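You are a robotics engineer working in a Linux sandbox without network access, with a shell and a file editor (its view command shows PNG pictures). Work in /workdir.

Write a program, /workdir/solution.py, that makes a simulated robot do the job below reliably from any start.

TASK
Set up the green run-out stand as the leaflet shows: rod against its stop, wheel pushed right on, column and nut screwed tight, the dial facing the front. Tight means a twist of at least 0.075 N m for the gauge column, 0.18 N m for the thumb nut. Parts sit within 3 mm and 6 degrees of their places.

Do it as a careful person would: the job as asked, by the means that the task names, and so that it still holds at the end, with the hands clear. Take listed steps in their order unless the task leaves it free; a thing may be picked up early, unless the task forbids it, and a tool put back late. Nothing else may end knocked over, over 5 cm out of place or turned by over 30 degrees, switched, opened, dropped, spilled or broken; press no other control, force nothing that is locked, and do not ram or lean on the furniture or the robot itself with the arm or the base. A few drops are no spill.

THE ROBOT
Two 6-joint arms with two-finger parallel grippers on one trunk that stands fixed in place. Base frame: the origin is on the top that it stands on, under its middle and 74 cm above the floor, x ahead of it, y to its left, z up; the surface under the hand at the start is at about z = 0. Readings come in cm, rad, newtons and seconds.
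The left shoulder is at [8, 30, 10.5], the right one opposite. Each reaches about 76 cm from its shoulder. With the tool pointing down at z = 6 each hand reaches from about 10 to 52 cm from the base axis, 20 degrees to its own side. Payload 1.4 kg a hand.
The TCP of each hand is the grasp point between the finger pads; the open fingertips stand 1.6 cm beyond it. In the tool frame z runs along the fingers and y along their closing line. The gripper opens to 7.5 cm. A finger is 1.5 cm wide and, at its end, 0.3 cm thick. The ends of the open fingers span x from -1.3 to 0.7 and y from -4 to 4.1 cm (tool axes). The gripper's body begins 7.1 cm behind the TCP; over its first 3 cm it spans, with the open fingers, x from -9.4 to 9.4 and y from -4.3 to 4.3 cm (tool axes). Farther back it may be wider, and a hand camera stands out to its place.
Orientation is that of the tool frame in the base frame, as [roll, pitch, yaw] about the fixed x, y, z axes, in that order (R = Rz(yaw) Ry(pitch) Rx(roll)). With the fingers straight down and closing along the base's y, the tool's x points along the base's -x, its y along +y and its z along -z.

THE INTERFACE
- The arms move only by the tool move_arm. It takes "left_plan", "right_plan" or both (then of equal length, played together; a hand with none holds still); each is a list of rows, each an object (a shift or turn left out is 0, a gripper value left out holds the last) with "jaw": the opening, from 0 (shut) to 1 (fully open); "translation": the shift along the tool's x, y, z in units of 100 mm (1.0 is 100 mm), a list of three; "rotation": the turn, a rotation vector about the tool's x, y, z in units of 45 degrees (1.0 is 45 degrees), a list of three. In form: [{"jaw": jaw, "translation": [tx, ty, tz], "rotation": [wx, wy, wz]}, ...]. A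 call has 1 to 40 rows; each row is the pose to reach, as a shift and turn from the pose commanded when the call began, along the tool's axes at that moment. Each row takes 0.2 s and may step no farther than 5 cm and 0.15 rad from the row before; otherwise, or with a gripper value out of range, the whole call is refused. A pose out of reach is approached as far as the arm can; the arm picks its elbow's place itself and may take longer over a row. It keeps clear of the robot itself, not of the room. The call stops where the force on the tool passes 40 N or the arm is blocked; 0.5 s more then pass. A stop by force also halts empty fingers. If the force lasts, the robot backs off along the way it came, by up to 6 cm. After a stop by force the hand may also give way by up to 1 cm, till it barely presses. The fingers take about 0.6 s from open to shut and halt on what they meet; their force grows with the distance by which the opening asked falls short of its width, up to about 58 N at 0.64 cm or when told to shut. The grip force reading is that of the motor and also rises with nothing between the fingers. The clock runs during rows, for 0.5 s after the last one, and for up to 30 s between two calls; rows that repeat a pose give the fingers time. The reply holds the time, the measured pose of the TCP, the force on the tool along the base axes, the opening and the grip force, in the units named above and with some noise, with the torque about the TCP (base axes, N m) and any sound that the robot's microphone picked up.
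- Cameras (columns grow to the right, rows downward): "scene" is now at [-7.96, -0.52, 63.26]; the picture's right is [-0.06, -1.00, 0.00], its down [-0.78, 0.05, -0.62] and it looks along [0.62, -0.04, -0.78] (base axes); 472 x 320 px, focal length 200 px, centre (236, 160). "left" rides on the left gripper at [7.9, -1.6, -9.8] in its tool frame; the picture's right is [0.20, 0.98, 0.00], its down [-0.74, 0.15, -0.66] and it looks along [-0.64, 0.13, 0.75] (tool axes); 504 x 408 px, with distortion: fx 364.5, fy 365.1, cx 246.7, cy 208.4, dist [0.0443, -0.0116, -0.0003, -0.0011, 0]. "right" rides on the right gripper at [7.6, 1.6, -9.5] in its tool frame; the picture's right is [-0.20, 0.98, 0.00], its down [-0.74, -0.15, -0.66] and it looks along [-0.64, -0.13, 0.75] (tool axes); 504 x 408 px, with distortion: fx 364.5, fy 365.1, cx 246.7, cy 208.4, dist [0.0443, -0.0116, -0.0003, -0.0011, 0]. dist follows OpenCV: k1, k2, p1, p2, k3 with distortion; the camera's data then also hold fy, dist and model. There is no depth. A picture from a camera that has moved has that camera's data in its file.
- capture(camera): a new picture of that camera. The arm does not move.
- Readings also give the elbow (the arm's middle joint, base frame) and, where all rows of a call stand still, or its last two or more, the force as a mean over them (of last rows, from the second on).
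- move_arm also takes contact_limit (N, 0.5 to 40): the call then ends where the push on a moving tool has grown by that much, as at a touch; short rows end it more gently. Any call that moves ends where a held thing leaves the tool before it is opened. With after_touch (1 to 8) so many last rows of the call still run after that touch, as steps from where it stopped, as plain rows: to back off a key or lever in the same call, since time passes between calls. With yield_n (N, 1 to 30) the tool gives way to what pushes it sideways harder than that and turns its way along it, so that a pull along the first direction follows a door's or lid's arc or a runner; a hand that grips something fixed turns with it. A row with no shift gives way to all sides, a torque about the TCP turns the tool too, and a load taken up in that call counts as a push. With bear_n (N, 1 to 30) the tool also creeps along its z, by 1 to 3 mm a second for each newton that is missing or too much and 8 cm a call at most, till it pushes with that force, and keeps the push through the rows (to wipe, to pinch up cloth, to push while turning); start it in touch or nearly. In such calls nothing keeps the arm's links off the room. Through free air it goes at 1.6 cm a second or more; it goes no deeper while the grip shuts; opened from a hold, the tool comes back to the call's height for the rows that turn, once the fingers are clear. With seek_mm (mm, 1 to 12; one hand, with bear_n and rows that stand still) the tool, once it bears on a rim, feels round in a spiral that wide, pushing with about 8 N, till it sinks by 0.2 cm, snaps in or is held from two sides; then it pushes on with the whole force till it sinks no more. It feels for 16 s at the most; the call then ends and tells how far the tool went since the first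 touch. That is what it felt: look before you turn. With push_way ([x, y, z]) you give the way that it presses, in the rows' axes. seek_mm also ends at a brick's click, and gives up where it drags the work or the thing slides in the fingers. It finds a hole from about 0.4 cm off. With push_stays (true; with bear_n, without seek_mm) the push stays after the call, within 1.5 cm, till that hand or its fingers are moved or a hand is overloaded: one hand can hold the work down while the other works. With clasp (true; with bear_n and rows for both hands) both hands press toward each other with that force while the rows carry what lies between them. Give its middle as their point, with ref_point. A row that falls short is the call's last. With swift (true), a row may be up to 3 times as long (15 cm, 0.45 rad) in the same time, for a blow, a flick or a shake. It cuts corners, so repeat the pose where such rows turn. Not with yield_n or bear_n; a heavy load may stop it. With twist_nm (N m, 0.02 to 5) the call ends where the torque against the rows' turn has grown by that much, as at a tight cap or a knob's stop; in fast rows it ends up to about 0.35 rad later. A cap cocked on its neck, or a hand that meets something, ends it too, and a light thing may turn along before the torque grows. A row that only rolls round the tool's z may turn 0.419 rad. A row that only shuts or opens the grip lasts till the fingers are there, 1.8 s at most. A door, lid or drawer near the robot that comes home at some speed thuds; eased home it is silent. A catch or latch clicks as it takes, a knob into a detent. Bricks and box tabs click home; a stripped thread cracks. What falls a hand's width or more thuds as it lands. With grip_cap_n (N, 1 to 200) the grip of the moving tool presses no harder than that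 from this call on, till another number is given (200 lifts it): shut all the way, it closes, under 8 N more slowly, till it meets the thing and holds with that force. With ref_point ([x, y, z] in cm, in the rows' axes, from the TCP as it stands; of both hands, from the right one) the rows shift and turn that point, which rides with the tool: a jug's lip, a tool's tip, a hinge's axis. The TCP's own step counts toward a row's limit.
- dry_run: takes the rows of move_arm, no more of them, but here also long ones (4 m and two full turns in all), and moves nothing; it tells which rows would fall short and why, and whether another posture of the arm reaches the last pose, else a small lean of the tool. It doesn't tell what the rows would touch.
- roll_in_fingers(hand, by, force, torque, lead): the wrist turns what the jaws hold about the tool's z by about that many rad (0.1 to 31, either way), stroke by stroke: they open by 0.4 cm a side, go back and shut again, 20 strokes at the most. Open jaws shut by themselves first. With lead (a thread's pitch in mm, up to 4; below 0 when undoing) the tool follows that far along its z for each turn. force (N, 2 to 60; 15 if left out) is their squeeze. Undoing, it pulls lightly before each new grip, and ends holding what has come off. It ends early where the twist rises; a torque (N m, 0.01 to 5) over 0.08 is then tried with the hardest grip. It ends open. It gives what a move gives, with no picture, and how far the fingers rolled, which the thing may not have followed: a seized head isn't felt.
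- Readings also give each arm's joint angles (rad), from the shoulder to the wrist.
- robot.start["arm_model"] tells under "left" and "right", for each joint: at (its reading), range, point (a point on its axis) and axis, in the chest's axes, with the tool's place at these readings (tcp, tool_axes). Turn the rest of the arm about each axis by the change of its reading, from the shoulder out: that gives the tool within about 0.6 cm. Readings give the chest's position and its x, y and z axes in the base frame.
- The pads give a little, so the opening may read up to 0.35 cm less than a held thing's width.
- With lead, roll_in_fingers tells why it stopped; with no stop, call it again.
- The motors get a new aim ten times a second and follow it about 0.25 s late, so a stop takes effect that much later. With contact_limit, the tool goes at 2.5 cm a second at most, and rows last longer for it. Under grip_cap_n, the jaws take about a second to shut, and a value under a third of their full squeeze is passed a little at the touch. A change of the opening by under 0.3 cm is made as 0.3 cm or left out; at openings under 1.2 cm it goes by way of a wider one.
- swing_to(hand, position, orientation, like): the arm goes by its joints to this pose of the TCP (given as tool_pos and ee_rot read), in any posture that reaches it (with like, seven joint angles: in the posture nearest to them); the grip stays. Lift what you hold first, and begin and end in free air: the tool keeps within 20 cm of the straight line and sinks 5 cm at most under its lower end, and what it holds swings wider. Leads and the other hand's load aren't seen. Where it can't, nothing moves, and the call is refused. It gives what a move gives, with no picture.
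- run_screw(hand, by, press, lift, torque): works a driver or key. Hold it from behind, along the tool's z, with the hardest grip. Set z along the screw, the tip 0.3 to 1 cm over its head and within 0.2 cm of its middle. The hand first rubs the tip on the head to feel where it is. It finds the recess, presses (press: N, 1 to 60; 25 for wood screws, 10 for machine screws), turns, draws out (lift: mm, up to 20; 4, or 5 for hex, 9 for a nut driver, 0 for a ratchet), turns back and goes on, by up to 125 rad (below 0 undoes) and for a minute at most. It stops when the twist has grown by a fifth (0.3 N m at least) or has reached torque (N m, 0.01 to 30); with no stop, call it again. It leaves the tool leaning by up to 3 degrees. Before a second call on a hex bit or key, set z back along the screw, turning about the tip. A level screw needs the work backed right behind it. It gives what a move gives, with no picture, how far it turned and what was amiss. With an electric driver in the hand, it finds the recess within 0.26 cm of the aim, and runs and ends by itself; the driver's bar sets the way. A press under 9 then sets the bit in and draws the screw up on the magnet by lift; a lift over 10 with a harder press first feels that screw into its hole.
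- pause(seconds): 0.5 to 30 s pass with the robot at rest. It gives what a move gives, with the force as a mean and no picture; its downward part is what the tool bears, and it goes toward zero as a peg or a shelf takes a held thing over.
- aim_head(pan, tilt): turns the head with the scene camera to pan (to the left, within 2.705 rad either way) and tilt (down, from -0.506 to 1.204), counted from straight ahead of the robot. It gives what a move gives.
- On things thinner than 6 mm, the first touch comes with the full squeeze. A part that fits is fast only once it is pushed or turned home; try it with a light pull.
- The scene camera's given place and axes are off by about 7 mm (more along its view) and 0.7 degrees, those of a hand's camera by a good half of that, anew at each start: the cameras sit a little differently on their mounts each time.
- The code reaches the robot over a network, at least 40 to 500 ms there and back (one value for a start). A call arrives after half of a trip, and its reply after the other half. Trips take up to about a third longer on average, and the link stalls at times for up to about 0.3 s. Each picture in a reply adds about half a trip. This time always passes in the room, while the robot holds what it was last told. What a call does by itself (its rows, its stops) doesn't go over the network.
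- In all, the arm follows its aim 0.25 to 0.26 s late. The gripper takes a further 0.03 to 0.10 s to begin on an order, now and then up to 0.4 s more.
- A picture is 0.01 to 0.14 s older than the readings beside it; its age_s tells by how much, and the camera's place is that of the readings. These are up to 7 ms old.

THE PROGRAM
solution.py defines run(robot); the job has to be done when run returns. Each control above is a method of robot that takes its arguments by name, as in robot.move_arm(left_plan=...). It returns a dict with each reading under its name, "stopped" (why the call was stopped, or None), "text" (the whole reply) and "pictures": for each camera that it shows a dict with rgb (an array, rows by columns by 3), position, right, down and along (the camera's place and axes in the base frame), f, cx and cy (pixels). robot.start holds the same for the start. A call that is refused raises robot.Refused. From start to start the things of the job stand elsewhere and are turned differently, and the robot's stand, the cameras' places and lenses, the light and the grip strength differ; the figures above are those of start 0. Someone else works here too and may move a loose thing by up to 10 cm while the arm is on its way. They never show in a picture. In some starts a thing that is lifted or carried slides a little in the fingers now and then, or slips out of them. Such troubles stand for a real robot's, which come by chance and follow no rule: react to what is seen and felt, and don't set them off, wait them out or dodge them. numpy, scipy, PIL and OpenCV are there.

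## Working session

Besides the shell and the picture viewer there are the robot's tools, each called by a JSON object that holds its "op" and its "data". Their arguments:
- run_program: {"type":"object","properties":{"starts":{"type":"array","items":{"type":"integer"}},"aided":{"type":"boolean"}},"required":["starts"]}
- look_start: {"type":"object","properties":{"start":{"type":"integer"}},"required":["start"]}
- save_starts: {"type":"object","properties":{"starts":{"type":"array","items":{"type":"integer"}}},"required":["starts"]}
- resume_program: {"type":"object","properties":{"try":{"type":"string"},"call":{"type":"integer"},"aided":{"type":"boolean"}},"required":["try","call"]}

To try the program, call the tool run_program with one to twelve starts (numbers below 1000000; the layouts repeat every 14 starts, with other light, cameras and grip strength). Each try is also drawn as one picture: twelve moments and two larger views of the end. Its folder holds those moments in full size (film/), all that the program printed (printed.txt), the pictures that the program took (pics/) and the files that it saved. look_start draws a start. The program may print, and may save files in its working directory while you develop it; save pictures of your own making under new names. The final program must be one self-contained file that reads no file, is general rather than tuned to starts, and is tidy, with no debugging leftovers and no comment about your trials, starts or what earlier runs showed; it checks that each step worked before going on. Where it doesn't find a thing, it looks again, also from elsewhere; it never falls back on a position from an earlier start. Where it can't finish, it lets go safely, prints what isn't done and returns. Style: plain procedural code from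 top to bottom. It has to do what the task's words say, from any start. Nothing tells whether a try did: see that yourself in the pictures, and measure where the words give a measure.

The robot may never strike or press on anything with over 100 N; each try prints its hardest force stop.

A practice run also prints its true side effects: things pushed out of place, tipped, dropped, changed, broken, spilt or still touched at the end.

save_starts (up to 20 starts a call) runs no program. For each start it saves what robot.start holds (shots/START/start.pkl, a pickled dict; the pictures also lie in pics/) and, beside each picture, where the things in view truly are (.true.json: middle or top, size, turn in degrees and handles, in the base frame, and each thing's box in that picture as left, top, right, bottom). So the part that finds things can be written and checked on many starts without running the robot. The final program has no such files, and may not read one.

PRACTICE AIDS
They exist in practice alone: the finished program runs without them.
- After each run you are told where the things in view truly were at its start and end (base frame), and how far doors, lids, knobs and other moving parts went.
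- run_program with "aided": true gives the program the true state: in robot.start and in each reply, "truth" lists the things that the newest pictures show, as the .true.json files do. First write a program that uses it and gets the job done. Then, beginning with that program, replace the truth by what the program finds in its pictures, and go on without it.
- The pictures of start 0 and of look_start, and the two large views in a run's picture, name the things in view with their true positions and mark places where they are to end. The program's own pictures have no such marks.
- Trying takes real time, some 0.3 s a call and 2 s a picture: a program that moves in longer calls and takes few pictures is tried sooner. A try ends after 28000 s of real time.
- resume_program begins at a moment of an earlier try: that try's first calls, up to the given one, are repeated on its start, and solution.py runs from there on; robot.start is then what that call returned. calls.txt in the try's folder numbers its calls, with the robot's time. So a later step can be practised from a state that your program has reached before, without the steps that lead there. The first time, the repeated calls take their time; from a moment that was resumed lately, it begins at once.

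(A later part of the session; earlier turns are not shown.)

```bash
cd /workdir && cat src/s6*.py src/s7*.py
```

```text
# ---------------------------------------------------------------- calibration

# How far an arm's foot, joint zeros and tool may be from what the readings say.
ARM_SPREAD = np.array([2.5, 2.5, 1, 0.02, 0.02, 0.05, 0.05, 0.02, 0.02, 0.06, 0.06, 0.06, 0.05, 0.05, 0.3, 0.005, 0.005, 0.005])
VIEW_SPREAD = np.array([0.05, 0.05, 0.05, 0.0015, 0.0015, 0.0015])


def begin(robot):
    LINK["robot"] = robot
    WHERE.clear()
    for hand in SIDE:
        mount = inv(read_pose(robot.start, hand)) @ read_camera(robot.start["pictures"][hand])
        ARM[hand] = {"given mount": mount, "mount": mount, "first foot": at(-30, 0) @ foot(hand), "views": [],
                     "holds": None, "close": False, "booked": [], "failed": []}
        set_errors(hand, np.zeros(len(ARM_SPREAD)))
    take_in(robot.start)
    for arm in ARM.values():
        arm["aim"] = arm["q"]


def set_errors(hand, errors):
    """Take on an arm's errors. Its readings are about right for a tool that points down, which gives its true base."""
    arm, down = ARM[hand], np.array([0, 0.45, 1.35, 1.35, np.pi / 2, 0])
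    arm.update(errors=errors, foot=arm["first foot"] @ twist(errors[:6]), offset=errors[6:12], tip=twist(errors[12:]))
    level = arm["first foot"] @ turn(Z, errors[5] - SIDE[hand] * errors[6])
    arm["base"] = at(*(tool_at(hand, down) - level @ chain(hand, down)[-1])[:2, 3]) @ level


def finger_outline(opening):
    """The edges of the fingers that the camera sees against the table."""
    outer = [(0.592, 0.279, 1.603), (0.61, 0.763, -1.207), (0.644, 2.191, -4.7)]
    inner = [(-0.442, 0.013, 1.6), (-1.754, 0.013, 0.163), (-4.943, 0.224, -3.399)]
    pairs = [*zip(outer, outer[1:]), ((0.582, 0.245, 1.6), (0.52, 0.035, 1.6))]
    if opening > 3.5:
        pairs += zip(inner, inner[1:])
    return join(*[line(*apply(flip @ at(0, opening / 2), [0.92 * a + 0.08 * b, 0.08 * a + 0.92 * b]), 0.25)
                  for a, b in np.array(pairs) for flip in (SAME, MIRROR)])


def find_mount(hand, shots):
    """Find from its own fingers how the camera sits on the hand."""
    seen = inv(ARM[hand]["given mount"])
    forms = [finger_outline(shot["arms"][hand][1]) for shot in shots]
    shifts = np.r_[[0 * Z], grid(np.arange(-1.2, 1.21, 0.06), np.arange(-1.2, 1.21, 0.06), np.arange(-1.5, 1.6, 0.3))]
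    score = sum(agreement(shot, form, at(*shifts.T) @ seen, blur=1.5)[0] for shot, form in zip(shots, forms))
    terms = [(shot, form, lambda x: twist(x) @ seen, None) for shot, form in zip(shots, forms)]
    x, _, good, counts = fit(terms, [0.3, 0.3, 0.5] + [0.006] * 3, (5, 4, 3, 2, 2), np.r_[shifts[score.argmax()], 0, 0, 0])
    DEV.say("mount", hand, x, good, counts)  #dev
    if good.sum() > max(0.7 * counts.sum(), 60):
        ARM[hand].update(mount=inv(twist(x) @ seen), mounted=True)


def spot_stand(shots):
    """A rough pose of the stand from the green that the shots show on the table, and its score."""
    xs, ys = np.arange(-35, 40, 0.5), np.arange(-65, 65, 0.5)
    points = grid(xs, ys, [PLATE])
    votes = np.zeros((len(xs), len(ys)), np.float32)
    for shot in shots:
        pixels = project(shot, apply(inv(shot["camera"]), points)).reshape(len(xs), len(ys), 2)
        seen = in_sight(shot, points, screens(shot, tuple(WHERE))).reshape(votes.shape)
        votes += (2 * sample(coloured(shot, "green"), pixels) - 1) * seen
    cells, best = grid(np.arange(-22, 22.1, 0.5), np.arange(-22, 22.1, 0.5), [0]), (0, None)
    for yaw in np.radians(np.arange(-30, 31, 3)):
        x, y, _ = apply(turn(Z, -yaw), cells).T
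        pattern = np.select([(abs(x) < 3.5) & (abs(y) < 10), (abs(x - 4) < 8.6) & (abs(y) < 16),
                             (abs(x - 4) < 13) & (abs(y) < 20)], [-1, 1, -0.3]).reshape(89, 89)
        score = cv2.filter2D(np.clip(votes, -1, 1), -1, pattern.astype(np.float32), borderType=cv2.BORDER_CONSTANT)
        i, j = np.unravel_index(score.argmax(), score.shape)
        if score[i, j] > best[0]:
            best = score[i, j], at(xs[i], ys[j]) @ turn(Z, yaw)
    return best


def sight_stand(shot, rough):
    """Fix a shot's camera on the stand's edges and keep it for the calibration; whether that worked."""
    bodies = screens(shot, ("stand",))
    starts = [inv(shot["camera"])]
    if rough:
        found = spot_stand([shot])[1]
        starts += [] if found is None else [starts[0] @ found]
        green = dict(shot, images={}, rgb=np.repeat(150 * coloured(shot, "green")[..., None], 3, 2))
        starts = [start @ twist(fit([(green, STAND_OUTLINE, lambda x: start @ twist(x), bodies)],
                                    [3] * 3 + [0.1] * 3, (20, 14, 10, 6, 4))[0]) for start in starts]
    for start in starts:
        x, information, good, counts = fit([(shot, STAND, lambda x: inv(twist(x)) @ start, bodies)],
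                                           [1.5] * 3 + [0.05] * 3, (8, 5, 3, 2, 2))
        DEV.say("stand", shot["hand"], rough, good, counts, untwist(inv(shot["camera"]) @ inv(start) @ twist(x)))  #dev
        if good[0] > max(120, 0.72 * counts[0]):
            shot.update(camera=inv(start) @ twist(x), sighted=True)
            noise = np.linalg.inv(information + np.eye(6)) + np.diag(VIEW_SPREAD ** 2)
            ARM[shot["hand"]]["views"].append((shot["arms"][shot["hand"]][0], shot["camera"], np.linalg.inv(np.linalg.cholesky(noise))))
            return True
    return False


def calibrate(hand):
    """Fit an arm's errors to the places from which its camera has seen the stand."""
    arm = ARM[hand]
    q, cameras, scales = (np.array(each) for each in zip(*arm["views"]))

    def misses(errors):
        set_errors(hand, errors)
        return (scales @ untwist(inv(cameras) @ tool_at(hand, q) @ arm["mount"])[..., None])[..., 0]

    errors = arm["errors"]
    for attempt in range(6):
        miss = misses(errors)
        weight = np.repeat(1 / (1 + (length(miss) / 6) ** 2 * (attempt > 2)), 6)
        rows = np.array([(misses(errors + step) - miss).ravel() / 1e-5 for step in 1e-5 * np.eye(len(errors))])
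        errors = errors - np.linalg.solve(rows * weight @ rows.T + np.diag(ARM_SPREAD ** -2),
                                          rows @ (weight * miss.ravel()) + errors / ARM_SPREAD ** 2)
    set_errors(hand, errors)
    DEV.say("calibrated", hand, len(q), length(miss).round(1))  #dev


def renew(shots):
    """Give shots that did not show the stand their camera's place by the newest calibration."""
    for shot in shots:
        if not shot.get("sighted"):
            shot["camera"] = tool_at(shot["hand"], shot["arms"][shot["hand"]][0]) @ ARM[shot["hand"]]["mount"]


def find_stand():
    """Raise the arms, look round for the stand and make its frame the room's."""
    WHERE["unknown"] = SAME
    for hand, arm in ARM.items():
        up = np.array([arm["q"][0], 0.0, 1.3, 1.5, np.pi / 2, 0])
        drive(hand, list(joint_path(hand, [arm["q"], arm["q"] - (0, 0.25, 0, 0, 0, 0), up], 4.0)))
        park(hand)
    shots = []
    for attempt in range(3):
        for hand, side in SIDE.items():
            own = []
            for y, opening in ((24, OPEN), (10, 4.5), (-2, NARROW)):
                choices = viewpoints(hand, (2 - 6 * attempt, side * y, 2), 32, 45, 0.68, 17, OPEN)
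                for q in sorted(choices, key=lambda q: length(q - ARM[hand]["q"]))[:3]:
                    if travel(hand, q, jaw=opening):
                        own.append(snap(hand))
                        break
            park(hand)
            if own and not ARM[hand].get("mounted"):
                ARM[hand]["table"] = table_colour(own)
                find_mount(hand, own)
            shots += own
        renew(shots)
        score, pose = spot_stand(shots)
        DEV.say("spot", score, untwist(pose))  #dev
        if score > 900 and all(arm.get("mounted") for arm in ARM.values()):
            break
    else:
        raise Trouble("the green stand is nowhere to be seen")
    for hand, arm in ARM.items():
        arm["first foot"] = inv(pose) @ arm["first foot"]
        set_errors(hand, arm["errors"])
    WHERE["stand"] = SAME
    renew(shots)
    return shots


def learn_arm(hand, shots):
    """Show the stand to an arm's camera from very different postures."""
    arm, tried = ARM[hand], []
    for attempt in range(24):
        if len(arm["views"]) >= 11:
            break
        choices = viewpoints(hand, [(3, -5, 2), (3, 0, 2), (3, 5, 2)], 22, 50, 0.62, 15.5)
        if not len(choices):
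            break
        known = np.array([view[0] for view in arm["views"]] + tried + [arm["q"]])
        novelty = length((choices[:, None] - known) * (2, 2, 2, 2, 1.5, 0.6)).min(1)
        tried.append(choices[(novelty - 0.12 * length(choices - arm["q"])).argmax()])
        if travel(hand, tried[-1], jaw=NARROW):
            shots.append(snap(hand))
            if (len(arm["views"]) > 2 and sight_stand(shots[-1], False)) or sight_stand(shots[-1], True):
                calibrate(hand)
                renew(shots)
    for shot in shots:
        if shot["hand"] == hand and not shot.get("sighted"):
            sight_stand(shot, False)
    if len(arm["views"]) < 6:
        raise Trouble(f"the {hand} camera cannot make out the stand")
    calibrate(hand)
    renew(shots)


def table_points():
    return grid(np.arange(-31, 33, 3.0), np.arange(-48, 49, 3.0), [1.0])


def covers(shot, points, bodies):
    """Whether a shot shows points of the table from near enough and steeply enough."""
    ways = shot["camera"][:3, 3] - points
    return (length(ways) < 55) & (unit(ways)[:, 2] > 0.45) & in_sight(shot, points, bodies)


def sweep(hand, shots, points, most):
    """Take shots till an arm can add little to the points of the table that two of them show."""
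    for _ in range(most):
        wanting = 2 - np.minimum(sum(covers(shot, points, screens(shot, ("unknown",))) * 1 for shot in shots), 2)
        mine = length(points - ARM[hand]["foot"][:3, 3]) < length(points - ARM[OTHER[hand]]["foot"][:3, 3]) + 10
        wanting = wanting * mine
        if wanting.sum() < 10:
            return
        choices = viewpoints(hand, points[wanting > 0], 28, 48, 0.6, 15.5)
        views = [pretend(hand, q, ARM[hand]["shot"]) for q in choices]
        gains = np.array([wanting @ covers(view, points, screens(view, ("unknown",))) for view in views])
        if gains.max(initial=0) < 10:
            return
        if travel(hand, choices[gains.argmax()]):
            shots.append(snap(hand))
            DEV.say("sweep", hand, gains.max(), wanting.sum())  #dev
            if sight_stand(shots[-1], False):
                calibrate(hand)
                renew(shots)


# ---------------------------------------------------------------- finding things

def uncovered(shot, without, border):
    """A small image that is 1 where a shot looks at the table past the robot and all known things but some."""
    height, width = shot["rgb"].shape[:2]
    v, u = grid(np.arange(3, height, 6), np.arange(3, width, 6)).T
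    ways = np.c_[(u - shot["cx"]) / shot["f"], (v - shot["cy"]) / shot["fy"], 1 + 0 * u] @ shot["camera"][:3, :3].T
    eye = shot["camera"][:3, 3]
    free = ~hidden(screens(shot, without), eye, eye + ways * (eye[2] / np.maximum(-ways[:, 2:], 0.2)))
    return cv2.erode(free.reshape(-1, len(range(3, width, 6))).astype(np.float32), np.ones((2 * border + 1,) * 2))


def candidates(name, shots, near, reach):
    """The likeliest places, within reach of a place, of a thing's middle: where all views show its colour."""
    thing = KIND[name]
    xs, ys = (np.arange(max(centre - reach, -limit), min(centre + reach, limit), 0.6) for centre, limit in zip(near, (42, 60)))
    heights = np.unique([round(apply(rest, thing["middle"])[2] + base) for rest in thing["rests"] for base in (0, 2)])
    points = grid(heights, xs, ys)[:, [1, 2, 0]].reshape(-1, len(ys), 3).astype(np.float32)
    flat = ("unknown", name) + (() if thing["colour"] in ("clutter", "pale", "green") else ("stand", "cradle", "board", "arm"))
    votes, voters = np.zeros((2,) + points.shape[:2], np.float32)
    for shot in shots:
        local = apply(inv(shot["camera"]).astype(np.float32), points)
        pixels = project(shot, local)
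        weight = sample(uncovered(shot, flat, 2 if thing["colour"] == "clutter" else 1), (pixels - 3) / 6) * framed(shot, local) * np.minimum(35 / length(local), 1) ** 3
        votes += weight * sample(coloured(shot, thing["colour"]), pixels)
        voters += weight
    size = {"cradle": 4, "board": 4, "dial": 2, "wheel": 2}.get(name, 1)
    surround = cv2.GaussianBlur(votes / (voters + 0.01), (0, 0), 8 * size) / (cv2.GaussianBlur(1.0 * (voters > 0), (0, 0), 8 * size) + 0.01)
    heat = votes / (voters + 0.4) * (gaps(furniture((name, "unknown")), points, 0) > (1 if thing["colour"] == "clutter" else -0.3))
    heat = (cv2.GaussianBlur(heat, (0, 0), size) * (1 - 1.8 * surround)).reshape(len(heights), -1)
    points = points.reshape(len(heights), -1, 3)[heat.argmax(0), np.arange(heat.shape[1])]
    heat = heat.max(0)
    DEV.S["heat"] = heat.reshape(len(xs), -1), voters[:len(xs)]  #dev
    while heat.max() > 0.08:
        best = points[heat.argmax()]
        DEV.say("  candidate", name, best, heat.max())  #dev
        yield best
        heat = heat * (length((points - best)[:, :2]) > 6 * thing["step"])


def best_views(name, shots, points, most):
    """The few shots that show some points best and from different sides, each with the solids in its way."""
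    offers = []
    for shot in shots:
        way = shot["camera"][:3, 3] - points.mean(0)
        if framed(shot, apply(inv(shot["camera"]), points)).mean() > 0.3 and length(way) < 70:
            bodies = screens(shot, (name, "unknown"))
            offers.append([in_sight(shot, points, bodies).mean() ** 2 / (length(way) + 10), unit(way), shot, bodies])
    views = []
    while offers and len(views) < most:
        offers.sort(key=lambda offer: offer[0])
        worth, way, shot, bodies = offers.pop()
        if worth < 0.001:
            break
        views.append((shot, bodies))
        for offer in offers:
            offer[0] *= min(0.5 + length(offer[1] - way), 1)
    return views


def match(name, views, poses, blur):
    """How well a thing's edges match some views, at each of many poses close to the first."""
    form = KIND[name]["form"]
    scores, counts = zip(*[agreement(shot, form, inv(shot["camera"]) @ poses, bodies, blur) for shot, bodies in views])
    return np.dot(counts, scores) / (sum(counts) + 0.15 * len(form["points"]))


def likeness(name, views, pose, summed=False):
    """How well a thing at a pose explains some views by its edges and colours: on average, or summed over the edges."""
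    thing, scores, counts, matches = KIND[name], [], [], []
    for shot, bodies in views:
        local = inv(shot["camera"]) @ pose
        score, count = agreement(shot, thing["form"], at(*grid([0, -0.07, 0.07], [0, -0.07, 0.07]).T) @ local, bodies)
        scores.append(score.max())
        counts.append(count)
        for colour, points, way in thing["skin"]:
            seen = in_sight(shot, apply(pose, points), bodies) & ((inv(local)[:3, 3] - points) @ way >= 0)
            matches += list(sample(coloured(shot, colour), project(shot, apply(local, points))[None])[0, seen])
    edge = np.dot(scores, counts) - 0.15 * sum(counts) if summed else np.dot(scores, counts) / (sum(counts) + 0.15 * len(thing["form"]["points"]))
    hull = apply(pose, thing["hull"])
    edge *= 1 - np.clip(-0.6 - hull[:, 2].min(), 0, 2) / 4 - np.clip(-0.3 - gaps(STAND_OUTLINE, hull, 0).min(), 0, 0.5)
    return edge * min(1, 0.2 + (np.mean(matches) if matches else 0.8))


def refine(name, views, pose, spread=0.4, level=False):
    """Fit a resting thing's pose to some views: first by trying many small moves, then on the nearest edges.

    With level, its height and its lean stay as they are.
    """
    thing = KIND[name]
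    give = np.array([1, thing["wobble"], thing["wobble"]]) * (1e-4 if level else 1)
    points = apply(pose, thing["hull"])
    centre = at(*points.mean(0))
    along = np.linalg.svd(points[:, :2] - centre[:2, 3], full_matrices=False)[2][0]
    radius = length(points[:, :2] - centre[:2, 3]).max()
    for size, blur in ((spread, 2), (0.2, 1), (0.08, 1)):
        steps = RANDOM.normal(0, size, (500, 6)) * (1, 1, *give * (0.3, 1, 1), min(1 / radius, 0.3))
        steps[:250] *= 0.2
        steps[:250, :2] += np.outer(RANDOM.uniform(-1, 1, 250), along) * size * radius * (not level)
        steps[0] = 0
        poses = centre @ twist(steps) @ inv(centre) @ pose
        pose = poses[(match(name, views, poses, blur) - (0.15 if level else 0.01) * length(steps[:, :3])).argmax()]

    def moved(x):
        return centre @ twist(x) @ inv(centre) @ pose

    terms = [(shot, thing["form"], lambda x, seen=inv(shot["camera"]): seen @ moved(x), bodies) for shot, bodies in views]
    shift = 0.04 if level else 0.3
    return moved(fit(terms, [shift, shift, *give * (0.2, 1, 1), 0.1], (5, 3, 2) if thing["wobble"] > 0.1 else (3, 2))[0])


def guesses(name, views, place):
    """The poses of a thing with its middle near a place whose edges match best, lying in any of its ways."""
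    thing, found = KIND[name], []
    step = thing["step"]
    beside = gaps(furniture((name, "unknown")), place[None] * (1, 1, 0) + Z, 0)[0] < 2
    raised = name == "dial" or (beside and name not in FIXTURES)
    cells = step * np.array([0, -1, 1, -2, 2, -3, 3, -4, 4])
    shifts = at(*grid(cells, cells, [2.2, 1.1, 0] if raised else [0]).T)
    for rest in thing["rests"]:
        rest = at(*-apply(rest, thing["middle"])[:2]) @ rest
        yaws = around(int(2 * np.pi * np.percentile(length(apply(rest, thing["hull"])[:, :2]), 70) / (1.6 * step)))
        if length(apply(rest, thing["hull"]).std(0)[:2] @ [[1], [-1]]) < 0.03 and abs(rest[2, 2]) > 0.99:
            yaws = yaws[:1]
        for yaw in yaws[np.cos(yaws) > (0.9 if name == "leaflet" else -2)]:
            poses = shifts @ at(*place[:2]) @ turn(Z, yaw) @ rest
            scores = match(name, views, poses, round(5 * step))
            found.append((scores.max(), poses[scores.argmax()]))
    return [pose for _, pose in sorted(found, key=lambda each: -each[0])[:4]]


def identify(name, shots, poses, spread=0.4):
    """The best fit of a thing from some rough poses, and its likeness."""
    thing = KIND[name]
    views = best_views(name, shots, apply(poses[0], thing["hull"][::len(thing["hull"]) // 40 + 1]), 5)
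    if not views:
        return 0, poses[0]
    poses = [refine(name, views, pose, spread) for pose in poses]
    pose = max(poses, key=lambda pose: likeness(name, views, pose))
    for _ in range(2 if len(thing["twins"]) else 0):
        twins = sorted(pose @ np.array(thing["twins"]), key=lambda twin: -likeness(name, views, twin, True))[:2]
        pose = max([pose] + [refine(name, views, twin) for twin in twins], key=lambda pose: likeness(name, views, pose, True))
    return likeness(name, views, pose), pose


def detect(name, shots, near=(0, 0), reach=100, most=8):
    """The best match of a thing in some shots, and its likeness."""
    holder, seat = HOMES.get(name, (None, None))
    best = identify(name, shots, [WHERE[holder] @ seat]) if holder in WHERE else (0, None)
    for _, place in zip(range(most), candidates(name, shots, near, reach)):
        if best[0] > KIND[name]["sure"]:
            break
        views = best_views(name, shots, place + 1.5 * BALL_SIDES * (1, 1, 0.3) + 0.5 * Z, 4)
        if views:
            found = identify(name, shots, guesses(name, views, place))
            DEV.say("   match", found[0], untwist(found[1]))  #dev
            best = max(best, found, key=lambda each: each[0])
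    return best
```

```bash
cd /workdir && cat src/s8a*.py src/s9*.py
```

```text
# ---------------------------------------------------------------- planning grips
# A grip is the pose of a part in the tool's frame.

SPINS = turn(Z, around(24))
CORNERS = [(0.59, 0, 1.6), (-0.45, 0, 1.6), (-9.4, 0, -5.2), (10.7, 0, -8.6)]  # of the fingers and the camera
SPARE, STAND_OFF = 1.4, 4.5  # how much wider than a part the fingers open, and from how far they close in


def part(name, pinches, alike, seat, depth, on="stand", screwed=0.0):
    """How a part is handled.

    A pinch is a point, the axis along which the fingers close on it, the width there and a cost. The poses
    in alike make no difference. The part sinks by depth onto its seat, a pose in the frame of what it sits on.
    """
    grips, widths, costs = [], [], []
    for point, axis, width, cost in pinches:
        across = np.eye(3)[abs(axis).argmin()]
        centre = frame(np.array([np.cross(axis, across), axis, across]).T, point)
        for flip in (SAME, turn(Z, np.pi))[:1 if len(alike) >= len(SPINS) else 2]:
            for x, z, shallow in ((0, 1.3, 1.1), (-0.05, 1.15, 0.7), (-0.1, 0.95, 0.4), (-0.2, 0.55, 0.15), (-0.3, -0.1, 0)):
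                grips += list(at(x, 0, z) @ turn(Y, around(36)) @ flip @ inv(centre))
                widths += [width] * 36
                costs += [cost + shallow] * 36
    grips, widths, costs = np.array(grips), np.array(widths), np.array(costs)
    palm = np.r_[LINK_BALLS[6], LINK_BALLS[6] @ MIRROR]
    fingers = gaps(KIND[name]["form"], apply(inv(grips), finger_balls(widths)), FINGER_BALLS[:, 3]).min(1)
    free = (fingers > -0.1) & (gaps(KIND[name]["form"], apply(inv(grips), palm[:, :3]), palm[:, 3]).min(1) > 0.5)
    return {"grips": grips[free], "widths": widths[free], "costs": costs[free], "alike": np.array(alike),
            "seat": seat, "depth": depth, "on": on, "screwed": screwed}


def either_end(height):
    return np.r_[SPINS, SPINS @ at(0, 0, height) @ FLIP]


VEE_PINCHES = [((0, 0, 2), Y, 2.6, 0), ((0, 0, 2.4), X, 5.6, 0.4)]
PART = {name: part(name, *details) for name, details in {
    "vee": (VEE_PINCHES, SPINS[::12], at(0, 7, PLATE), 0.92),
    "second vee": (VEE_PINCHES, SPINS[::12], at(0, -7, PLATE), 0.92),
    "stop": ([((0, 0, 3.2), Y, 1.58, 0), ((0, 0, 4.2), Y, 1.58, 0.2)], SPINS, at(0, 13.35, 2.23), 1.5),
    "rod": ([((0, 0, z), Y, 1.2, abs(z - 11.3) / 2) for z in (11.3, 10, 12.6)], SPINS, at(0, 12.6, 5.85) @ UPRIGHT, 1.6),
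    "wheel": ([((0, 0, 0), Y, 4, 0)], either_end(0), at(0, 0, 22.37), 2.5, "rod"),
    "column": ([((0, 0, z), Y, 1.2, z / 20) for z in (3.2, 4.6, 5.6, 6.4, 7.2)] + [((0, 0, 1.1), Y, 2.6, 0.2)],
               SPINS, at(7, 0, PLATE), 1.22, "stand", 0.075),
    "sleeve": ([((0, 0, 2.5), Y, 2.56, 0), ((0, 0, 3.9), Y, 2.56, 0.1), ((0, 0, 1.1), Y, 2.56, 0.1)],
               either_end(5), at(7, 0, 4.4), 8.0),
    "arm": ([((x, 0, 0.7), Y, 2.2, abs(x + 1) / 4) for x in (-1, -3.2, 1.5)] + [((-1.5, 0, 0.7), Z, 1.4, 0)],
            [SAME, at(0, 0, 1.4) @ FLIP], at(7, 0, 9.4), 3.0),
    "nut": ([((0, 0, 1.05), Y, 2.8, 0), ((0, 0, 0.72), Y, 2.8, 1), ((0, 0, 0.78), Z, 1.57, 0.5)], SPINS, at(7, 0, 10.8), 1.6, "stand", 0.18),
    "dial": ([((0, 0, 0), apply(turn(X, angle), Y), 5.25, abs(angle) / 2) for angle in (-0.9, -0.68, -0.4, 0, 0.4, 0.68, 0.9)]
             + [((0, y, z), X, 2, 0.1) for y, z in ((0, 0.8), (1.2, 0), (-1.2, 0))]
             + [((0, 0, z), apply(turn(Z, angle), Y), 0.78, -z) for z in (-4, -5) for angle in (-1.3, -1, -0.26, 0, 0.26, 1, 1.3, 1.57)],
             [SAME], at(-7, 0, 4.6), 4.3, "arm"),
}.items()}
DONE, TIGHT = [], []  # the parts that are in place, and those that have been screwed tight


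def goal_of(name):
    """Where a part belongs, and the direction from which it goes there."""
    pose = WHERE[PART[name]["on"]] @ PART[name]["seat"]
    if name == "dial":
        pose = at(pose[0, 3], pose[1, 3], PART["arm"]["seat"][2, 3] + PART[name]["seat"][2, 3])
    return pose, pose[:3, 2] if name == "wheel" else Z


def options(hand, name, poses, lift, costs, grips=None, without=(), most=500):
    """Add to the costs of grips that of holding a part at the best of some poses; gives the tool's poses too.

    The hand has to come and go along its fingers, and to move with the part by lift.
    A single grip, being already made, may use up some of the margins.
    """
    grips, widths = grips or (PART[name]["grips"], PART[name]["widths"])
    slack = 0.2 * (len(grips) == 1)
    openings = np.minimum(widths + SPARE, OPEN)
    costs = np.reshape(costs, (len(grips), -1)) + np.zeros(len(poses))
    grip, pose = np.nonzero(np.isfinite(costs))
    tools = poses[pose] @ inv(grips)[grip]
    lowest = apply(tools, CORNERS)[..., 2] - abs(tools[:, 2, 1:2]) * (openings[grip, None] / 2 + (0.3, 0.3, 2.4, 0))
    keep = (lowest.min(1) + slack > 0.05) & (tools[:, 2, 2] < 0.3 + slack)
    grip, pose, tools, free, postures = grip[keep], pose[keep], tools[keep], np.ones(keep.sum()), np.zeros((keep.sum(), 0, 6))
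    for up, back in ((0, 0), (1, 0), (0, 1), (0.5, 0), (0, 0.5)):
        q = joints_for(hand, at(*up * lift) @ tools @ at(0, 0, -back * STAND_OFF))
        free = np.minimum(free, leeway(hand, q) + slack / 5)
        postures = np.concatenate([postures, q[:, None]], 1)
        grip, pose, tools, postures, free = (each[free > 0.04] for each in (grip, pose, tools, postures, free))
    cost = costs[grip, pose] + 0.1 / free + 1.2 * (1 + tools[:, 2, 2]) + (length(tools[:, :2, 3] - ARM[hand]["base"][:2, 3]) / 58) ** 4
    for failed in ARM[hand]["failed"]:
        cost += 1.5 * (length(tools[:, :3, 3] - failed[:3, 3]) < 12) * ((tools[:, :3, :3] * failed[:3, :3]).sum((1, 2)) > 2.85)
    best = np.argsort(cost + RANDOM.uniform(0, 3, len(cost)))[:most]
    room, bodies = np.full(len(best), 3.0), furniture((name, *without))
    for stage, jaws in ((0, openings), (0, widths), (1, widths), (2, openings), (3, widths), (4, openings)):
        if len(best):
            room = np.minimum(room, clearance(hand, postures[best, stage], jaws[grip[best]], bodies, shun="foot") + slack)
            best, room = best[room > 0.08], room[room > 0.08]
    cost[best] += 0.3 / (room + 0.1)
    best = best[np.argsort(-cost[best])]
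    totals, chosen = np.full(len(grips), np.inf), np.tile(SAME, (len(grips), 1, 1))
    totals[grip[best]], chosen[grip[best]] = cost[best], tools[best]
    return totals, chosen


def spins(hand, name, tools, widths, without):
    """How far the tool can turn round a part's seat from each of some poses, clockwise and back."""
    goal = goal_of(name)[0]
    turned = goal @ SPINS @ inv(goal) @ tools[:, None]
    free = leeway(hand, joints_for(hand, turned)) > 0.04
    if free.any():
        fingers = apply(turned[free], finger_balls(widths + 1)[np.nonzero(free)[0]])
        free[free] = gaps(furniture((name, *without)), fingers, FINGER_BALLS[:, 3], 0.5).min(1) > 0.05
    return np.array([-np.cumprod(free[:, :0:-1], 1).sum(1), np.cumprod(free[:, 1:], 1).sum(1)]) * 2 * np.pi / len(SPINS)


def seat_options(hand, name, costs, grips=None, without=()):
    """The options for putting a part in its place. The dial may go in turned, and screws want room to turn."""
    goal, way = goal_of(name)
    lift = way * (PART[name]["depth"] + 1.5)
    if name == "dial":
        turned = abs(untwist(SPINS)[:, 5])
        return options(hand, name, goal @ SPINS, lift, costs[:, None] + 0.6 * (turned + (turned > 0)), grips, without, 1200)
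    totals, tools = options(hand, name, goal @ PART[name]["alike"], lift, costs, grips, without)
    if PART[name]["screwed"]:
        some, widths = np.isfinite(totals), grips[1] if grips else PART[name]["widths"]
        least, most = spins(hand, name, tools[some], widths[some], without)
        slant = 1 + tools[some, 2, 2]
        totals[some] += 12 * slant + 30 * slant ** 2 + 4 / (most - least + 0.25) - 2
    return totals, tools


def swivel_costs(hand, costs, tools):
    """Add to the costs of grips on the dial in its hole for what they would leave it off the front."""
    some, wanted = np.isfinite(costs), to_front()[:, None]
    left = abs(wanted - np.clip(wanted, *spins(hand, "dial", tools[some], PART["dial"]["widths"][some], ()))).min(0)
    costs[some] += 3 * left
    return costs


def to_front():
    """The turns that would make the dial face the front, the shortest first."""
    return untwist(inv(WHERE["dial"]) @ goal_of("dial")[0])[5] + 2 * np.pi * np.array([0, -1, 1])


STEADY = {"vee": (0, 1), "second vee": (0, 1), "stop": (0, 2), "rod": (0,), "wheel": (0, 1), "column": (0, 0, 1), "sleeve": (0,),
          "arm": (0, 1), "nut": (0, 0, 2), "dial": (0, 0, 1, 1, 2, 3)}  # the rests in which a part may be left
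LIFT = 2.3 * Z
PITCH = 0.125


def roomiest(name, poses, count, without=()):
    """Some of a part's poses that are well away from all else."""
    room = gaps(furniture((name, *without)), marks(name, poses), 0, 4.5).min(1)
    return poses[np.argsort(-room, kind="stable")[:min(count, (room > 3).sum())]]


def free_places(name, count):
    """Poses in which a part can be put down for a while, mostly between the arms. The column may stand on the stand."""
    middle = (ARM["left"]["base"] + ARM["right"]["base"])[:2, 3] / 2
    spots = np.r_[RANDOM.uniform((8, -18), (26, 18), (4 * count, 2)), RANDOM.uniform((8, -45), (40, 45), (6 * count, 2))]
    rests = np.array(KIND[name]["rests"])[RANDOM.choice(STEADY[name], len(spots))]
    poses = at(*(middle + RANDOM.permutation(spots)).T) @ turn(Z, RANDOM.uniform(0, 2 * np.pi, len(spots))) @ rests
    ledges = at(*grid([6.5, 9], [-13, -10.5, 10.5, 13], [PLATE]).T)
    return [*roomiest(name, poses, count), *roomiest(name, ledges, 8 * (name == "column"), ("stand",))]


def nearer_places(name, count):
    """Poses in which a part that lies level would lie as it does, but in easier reach."""
    points = marks(name)
    if max((WHERE[name] @ inv(rest))[2, 2] for rest in KIND[name]["rests"]) < np.cos(0.07):
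        return []
    base = min((arm["base"][:2, 3] for arm in ARM.values()), key=lambda base: length(base - points[0, :2]))
    shifts = RANDOM.uniform(0.2, 0.8, (10 * count, 1)) * (base + RANDOM.uniform((20, -20), (30, 20), (10 * count, 2)) - points[0, :2])
    return list(roomiest(name, at(*shifts.T, -apply(WHERE[name], KIND[name]["hull"])[:, 2].min()) @ WHERE[name], count))


def place_options(hand, name, place, costs, grips=None, without=(), tilted=True, most=500):
    """The options for leaving a part in a place. It may be let go tilted, by less than it falls back from."""
    points, poses = apply(place, KIND[name]["hull"]), [place]
    middle, sole = points.mean(0), points[points[:, 2] < points[:, 2].min() + 0.1]
    for way in np.r_[place[:3, :3].T, -place[:3, :3].T]:
        edge = sole[(sole @ way).argmax()]
        angle = 0.7 * np.arctan2((edge - middle) @ way, middle[2] - edge[2])
        if tilted and abs(way[2]) < 0.05 and angle > 0.15:
            poses.append(at(*edge) @ turn(np.cross(Z, way), angle) @ at(*-edge) @ place)
    poses = (np.array(poses)[:, None] @ PART[name]["alike"]).reshape(-1, 4, 4)
    extra = 3 * (np.arange(len(poses)) >= len(PART[name]["alike"]))
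    return options(hand, name, poses, 2 * Z, costs[:, None] + extra, grips, without, most)


def rested(name, pose, play=0.0):
    """A pose set level in the rest that it is near; if it is about on the table, within play of that."""
    middle = KIND[name]["middle"]
    for rest in KIND[name]["rests"]:
        offset = pose @ inv(rest)
        level = turn(Z, np.arctan2(offset[1, 0], offset[0, 0])) @ rest
        shift = apply(pose, middle) - apply(level, middle)
        if offset[2, 2] > np.cos(0.07):
            return at(*shift[:2], np.clip(shift[2], -play, play) if shift[2] < 0.45 else shift[2]) @ level
    return pose


def likest(name, pose, other):
    """Of the poses that make no difference to a part, the one nearest to another."""
    poses = pose @ PART[name]["alike"]
    pose = poses[length(untwist(inv(poses) @ other)[:, 3:]).argmin()]
    return pose @ turn(Z, untwist(inv(pose) @ other)[5] * (len(poses) >= len(SPINS)))


def spun(name, pose, other):
    """The same, but the dial may be turned in its hole too."""
    return pose @ turn(Z, untwist(inv(pose) @ other)[5]) if name == "dial" else likest(name, pose, other)


def misfit(name, pose, other):
    """By how many cm and rad two poses of a part differ."""
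    pose = likest(name, pose, other)
    middle = KIND[name]["hull"].mean(0)
    return length(apply(pose, middle) - apply(other, middle)), length(untwist(inv(pose) @ other)[3:])


def engaged(name, astray=0.45, above=-0.4):
    """Whether a part is on its pin, in its hole or on its thread, however far; or just so near to that."""
    if PART[name]["on"] not in ["stand"] + DONE:
        return False
    goal, way = goal_of(name)
    pose = spun(name, WHERE[name], goal)
    height = (pose - goal)[:3, 3] @ way
    return (length((pose - goal)[:3, 3] - height * way) < astray and -0.6 < height < PART[name]["depth"] + above
            and length(untwist(inv(goal) @ pose)[3:]) < 0.27 * astray)


def pick_options(hand, name, without=(), askew=False):
    """The options for taking a part; if askew, also those in which the closing fingers have to turn it square."""
    grips, widths, costs = (PART[name][key] for key in ("grips", "widths", "costs"))
    poses = rested(name, WHERE[name]) @ PART[name]["alike"]
    totals, tools = options(hand, name, poses, LIFT * (not engaged(name)), costs, without=without, most=1200)
    fingers = finger_balls(np.minimum(widths + SPARE, OPEN))
    for lean, spin in grid([0, -0.2, 0.2], [0, -0.35, 0.35])[1:9 * askew]:
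        skewed = at(0, 0, 0.8) @ turn(X, lean) @ turn(Z, spin) @ at(0, 0, -0.8) @ grips
        free = gaps(KIND[name]["form"], apply(inv(skewed), fingers), FINGER_BALLS[:, 3]).min(1) > 0.12
        more, others = options(hand, name, poses, LIFT, np.where(free, costs + 2 + 2 * np.hypot(lean, spin), np.inf),
                               (skewed, widths), without)
        squared = marks(name, others @ grips)
        better = (more < totals) & (np.minimum(gaps(furniture((name, *without)), squared, 0), squared[..., 2]).min(1) > -0.4)
        totals[better], tools[better] = more[better], others[better]
    return totals, tools


def cheapest(hand, costs, tools, place=None, extra=0):
    best = costs.argmin()
    return {"cost": costs[best] + extra, "hand": hand, "grip": best, "tool": tools[best], "place": place}


def remoteness(name, place):
    """A guess at what it costs to seat a part from a place where it needs more than one grip for that."""
    tilt = np.arccos(np.clip((place @ PART[name]["alike"])[:, 2, :3] @ goal_of(name)[0][2, :3], -1, 1)).min()
    middle = (ARM["left"]["base"] + ARM["right"]["base"]) @ at(18, 0) / 2
    return 12 + 5 * tilt + length((place - middle)[:2, 3]) / 10


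def plan(name, aside=False, without=()):
    """The cheapest way to move a part on: its cost, the hand, the grip, the tool's pose and a place on the table.

    Without a place the part goes straight to its seat; else it is put down there to be gripped anew.
    """
    costs, alike = PART[name]["costs"], PART[name]["alike"]
    picks = {hand: pick_options(hand, name, without) for hand in SIDE}
    if min(totals.min() for totals, _ in picks.values()) > 4.5 and not engaged(name):
        picks = {hand: pick_options(hand, name, without, True) for hand in SIDE}
    if name == "dial" and engaged(name):
        return min((cheapest(hand, swivel_costs(hand, *picks[hand]), picks[hand][1]) for hand in SIDE), key=lambda each: each["cost"])
    plans = [cheapest(hand, seat_options(hand, name, totals, without=without)[0], tools, extra=np.inf if aside else 0)
             for hand, (totals, tools) in picks.items()]
    for tilted, enough in ((False, 5.5), (True, 16)):
        if min(each["cost"] for each in plans) < enough or engaged(name):
            break
        seats = {hand: seat_options(hand, name, costs, without=without)[0] for hand in SIDE}
        for place in free_places(name, 24) + nearer_places(name, 8):
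            after = min(options(hand, name, place @ alike, LIFT, seats[hand], None, without, 40)[0].min() for hand in SIDE)
            after = min(after, remoteness(name, place)) + (7 if name == "dial" and abs(place[2, 0]) < 0.5 else 1)
            plans += [cheapest(hand, place_options(hand, name, place, totals, None, without, tilted, 40)[0], tools, place, after)
                      for hand, (totals, tools) in picks.items()]
    return min(plans, key=lambda each: each["cost"])


# ---------------------------------------------------------------- the job

def survey():
    """Calibrate the arms and find everything on the table."""
    shots = find_stand()
    for hand in SIDE:
        learn_arm(hand, shots)
        sweep(hand, shots, table_points(), 10)
        park(hand)
    for attempt in range(2):
        for name in FIXTURES + ("vee", "second vee", "stop", "wheel", "rod", "sleeve", "nut", "dial", "arm", "column"):
            if name not in WHERE:
                score, pose = detect(name, shots)
                DEV.say("found", name, score, pose is not None and untwist(pose))  #dev
                if score > 0.55 * KIND[name]["sure"]:
                    WHERE[name] = pose
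        if "leaflet" in WHERE:
            WHERE.pop("unknown", None)
        if attempt or all(name in WHERE for name in FIXTURES + tuple(PART)):
            break
        more = []
        for hand in SIDE:
            sweep(hand, more, table_points(), 10)
            park(hand)
        shots += more
    DEV.keep("survey", shots=shots)  #dev


def loose(but):
    return [name for name in PART if name in WHERE and name not in DONE and name != but]


def touches(name, poses, other, margin):
    """Whether a part at any of some poses comes within a margin of another thing."""
    return gaps(solids(KIND[other]["form"], WHERE[other]), apply(poses, KIND[name]["hull"]), 0).min() < margin


def lying_on(name):
    """The loose parts that a part would run into if it were lifted."""
    lifted = at(0, 0, np.linspace(1, LIFT[2], 6)) @ WHERE[name]
    return [other for other in loose(name) if touches(name, lifted, other, 0)
            and marks(other)[:, 2].mean() > marks(name)[:, 2].mean()]


def in_the_way(name):
    """The loose parts that lie on the stand, or where a part has to pass to its seat."""
    goal, way = goal_of(name)
    passing = at(*np.outer(np.linspace(0, PART[name]["depth"] + 2, 5), way).T) @ goal
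    return [other for other in loose(name) if touches(name, passing, other, 1)
            or (touches(other, WHERE[other], "stand", 0.3) and marks(other)[:, 2].mean() > PLATE)]


def shut_in(name):
    """Whether a loose part can be taken now, but not once the parts before it are in place."""
    now, order = dict(WHERE), list(PART)
    for earlier in order[:order.index(name)]:
        WHERE[earlier] = goal_of(earlier)[0]
    later = min(pick_options(hand, name, order[order.index(name):])[0].min() for hand in SIDE)
    WHERE.clear()
    WHERE.update(now)
    return later == np.inf and min(pick_options(hand, name, order)[0].min() for hand in SIDE) < np.inf


def in_place(name):
    """Whether a part was last seen in its place; the wheel's is on a rod that is against the stop."""
    goal = PART["rod"]["seat"] @ PART[name]["seat"] if name == "wheel" else goal_of(name)[0]
    shift, angle = misfit(name, WHERE[name], goal)
    DEV.say("in place?", name, shift, angle)  #dev
    return shift < 0.24 and angle < 0.08 and (name in TIGHT or not PART[name]["screwed"])


def move(name, aside=False, waiting=()):
    """Bring a part to its place, or just aside, after whatever hinders that; the waiting parts stay."""
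    for attempt in range(5 if aside else 12):
        try:
            look(name)
            if not aside and in_place(name):
                return
            hindering = lying_on(name) + ([] if aside else in_the_way(name))
            step = plan(name, aside)
            DEV.say("plan", name, aside, hindering, step["cost"], step["hand"], untwist(step["tool"]), step["place"] is not None and untwist(step["place"]))  #dev
            if step["cost"] == np.inf and not hindering:
                hindering = [other for other in loose(name) if touches(name, WHERE[name], other, 2.9)
                             and plan(name, aside, (other,))["cost"] < np.inf]
            hindering = [other for other in hindering if other not in waiting]
            if hindering:
                move(hindering[0], True, (name, *waiting))
                continue
            if step["cost"] == np.inf:
                raise Trouble(f"no hand can get at the {name}")
            pick(name, step)
            if step["place"] is not None:
                put_down(step["hand"], name, step["place"])
                if aside:
                    return
                continue
            insert(step["hand"], name)
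            if PART[name]["screwed"]:
                screw(step["hand"], name)
            if name == "dial":
                swivel(step["hand"])
            release(step["hand"])
        except Trouble as trouble:
            print(f"Trying again: {trouble}.")
            DEV.say("trouble", trouble)  #dev
            for hand in SIDE:
                let_go(hand)
    raise Trouble(f"the {name} could not be moved where it should go")


def assemble():
    for name in PART:
        if name in WHERE and name not in DONE and shut_in(name):
            try:
                move(name, True)
            except Trouble as trouble:
                print(f"Going on, though {trouble}.")
    for name in PART:
        if name not in DONE:
            move(name)
            DONE.append(name)
            for arm in ARM.values():
                arm["failed"] = []
            DEV.keep(name)  #dev


def run(robot):
    robot = DEV.start(robot, globals())  #dev
    begin(robot)
    try:
        survey()
        assemble()
        print("The stand is set up.")
    except Trouble as trouble:
        print(f"Stopped, as {trouble}. Not done: {', '.join(name for name in PART if name not in DONE)}.")
    for hand in SIDE:
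        try:
            let_go(hand)
            park(hand)
        except Trouble as trouble:
            print(f"The {hand} arm stays where it is, as {trouble}.")
```

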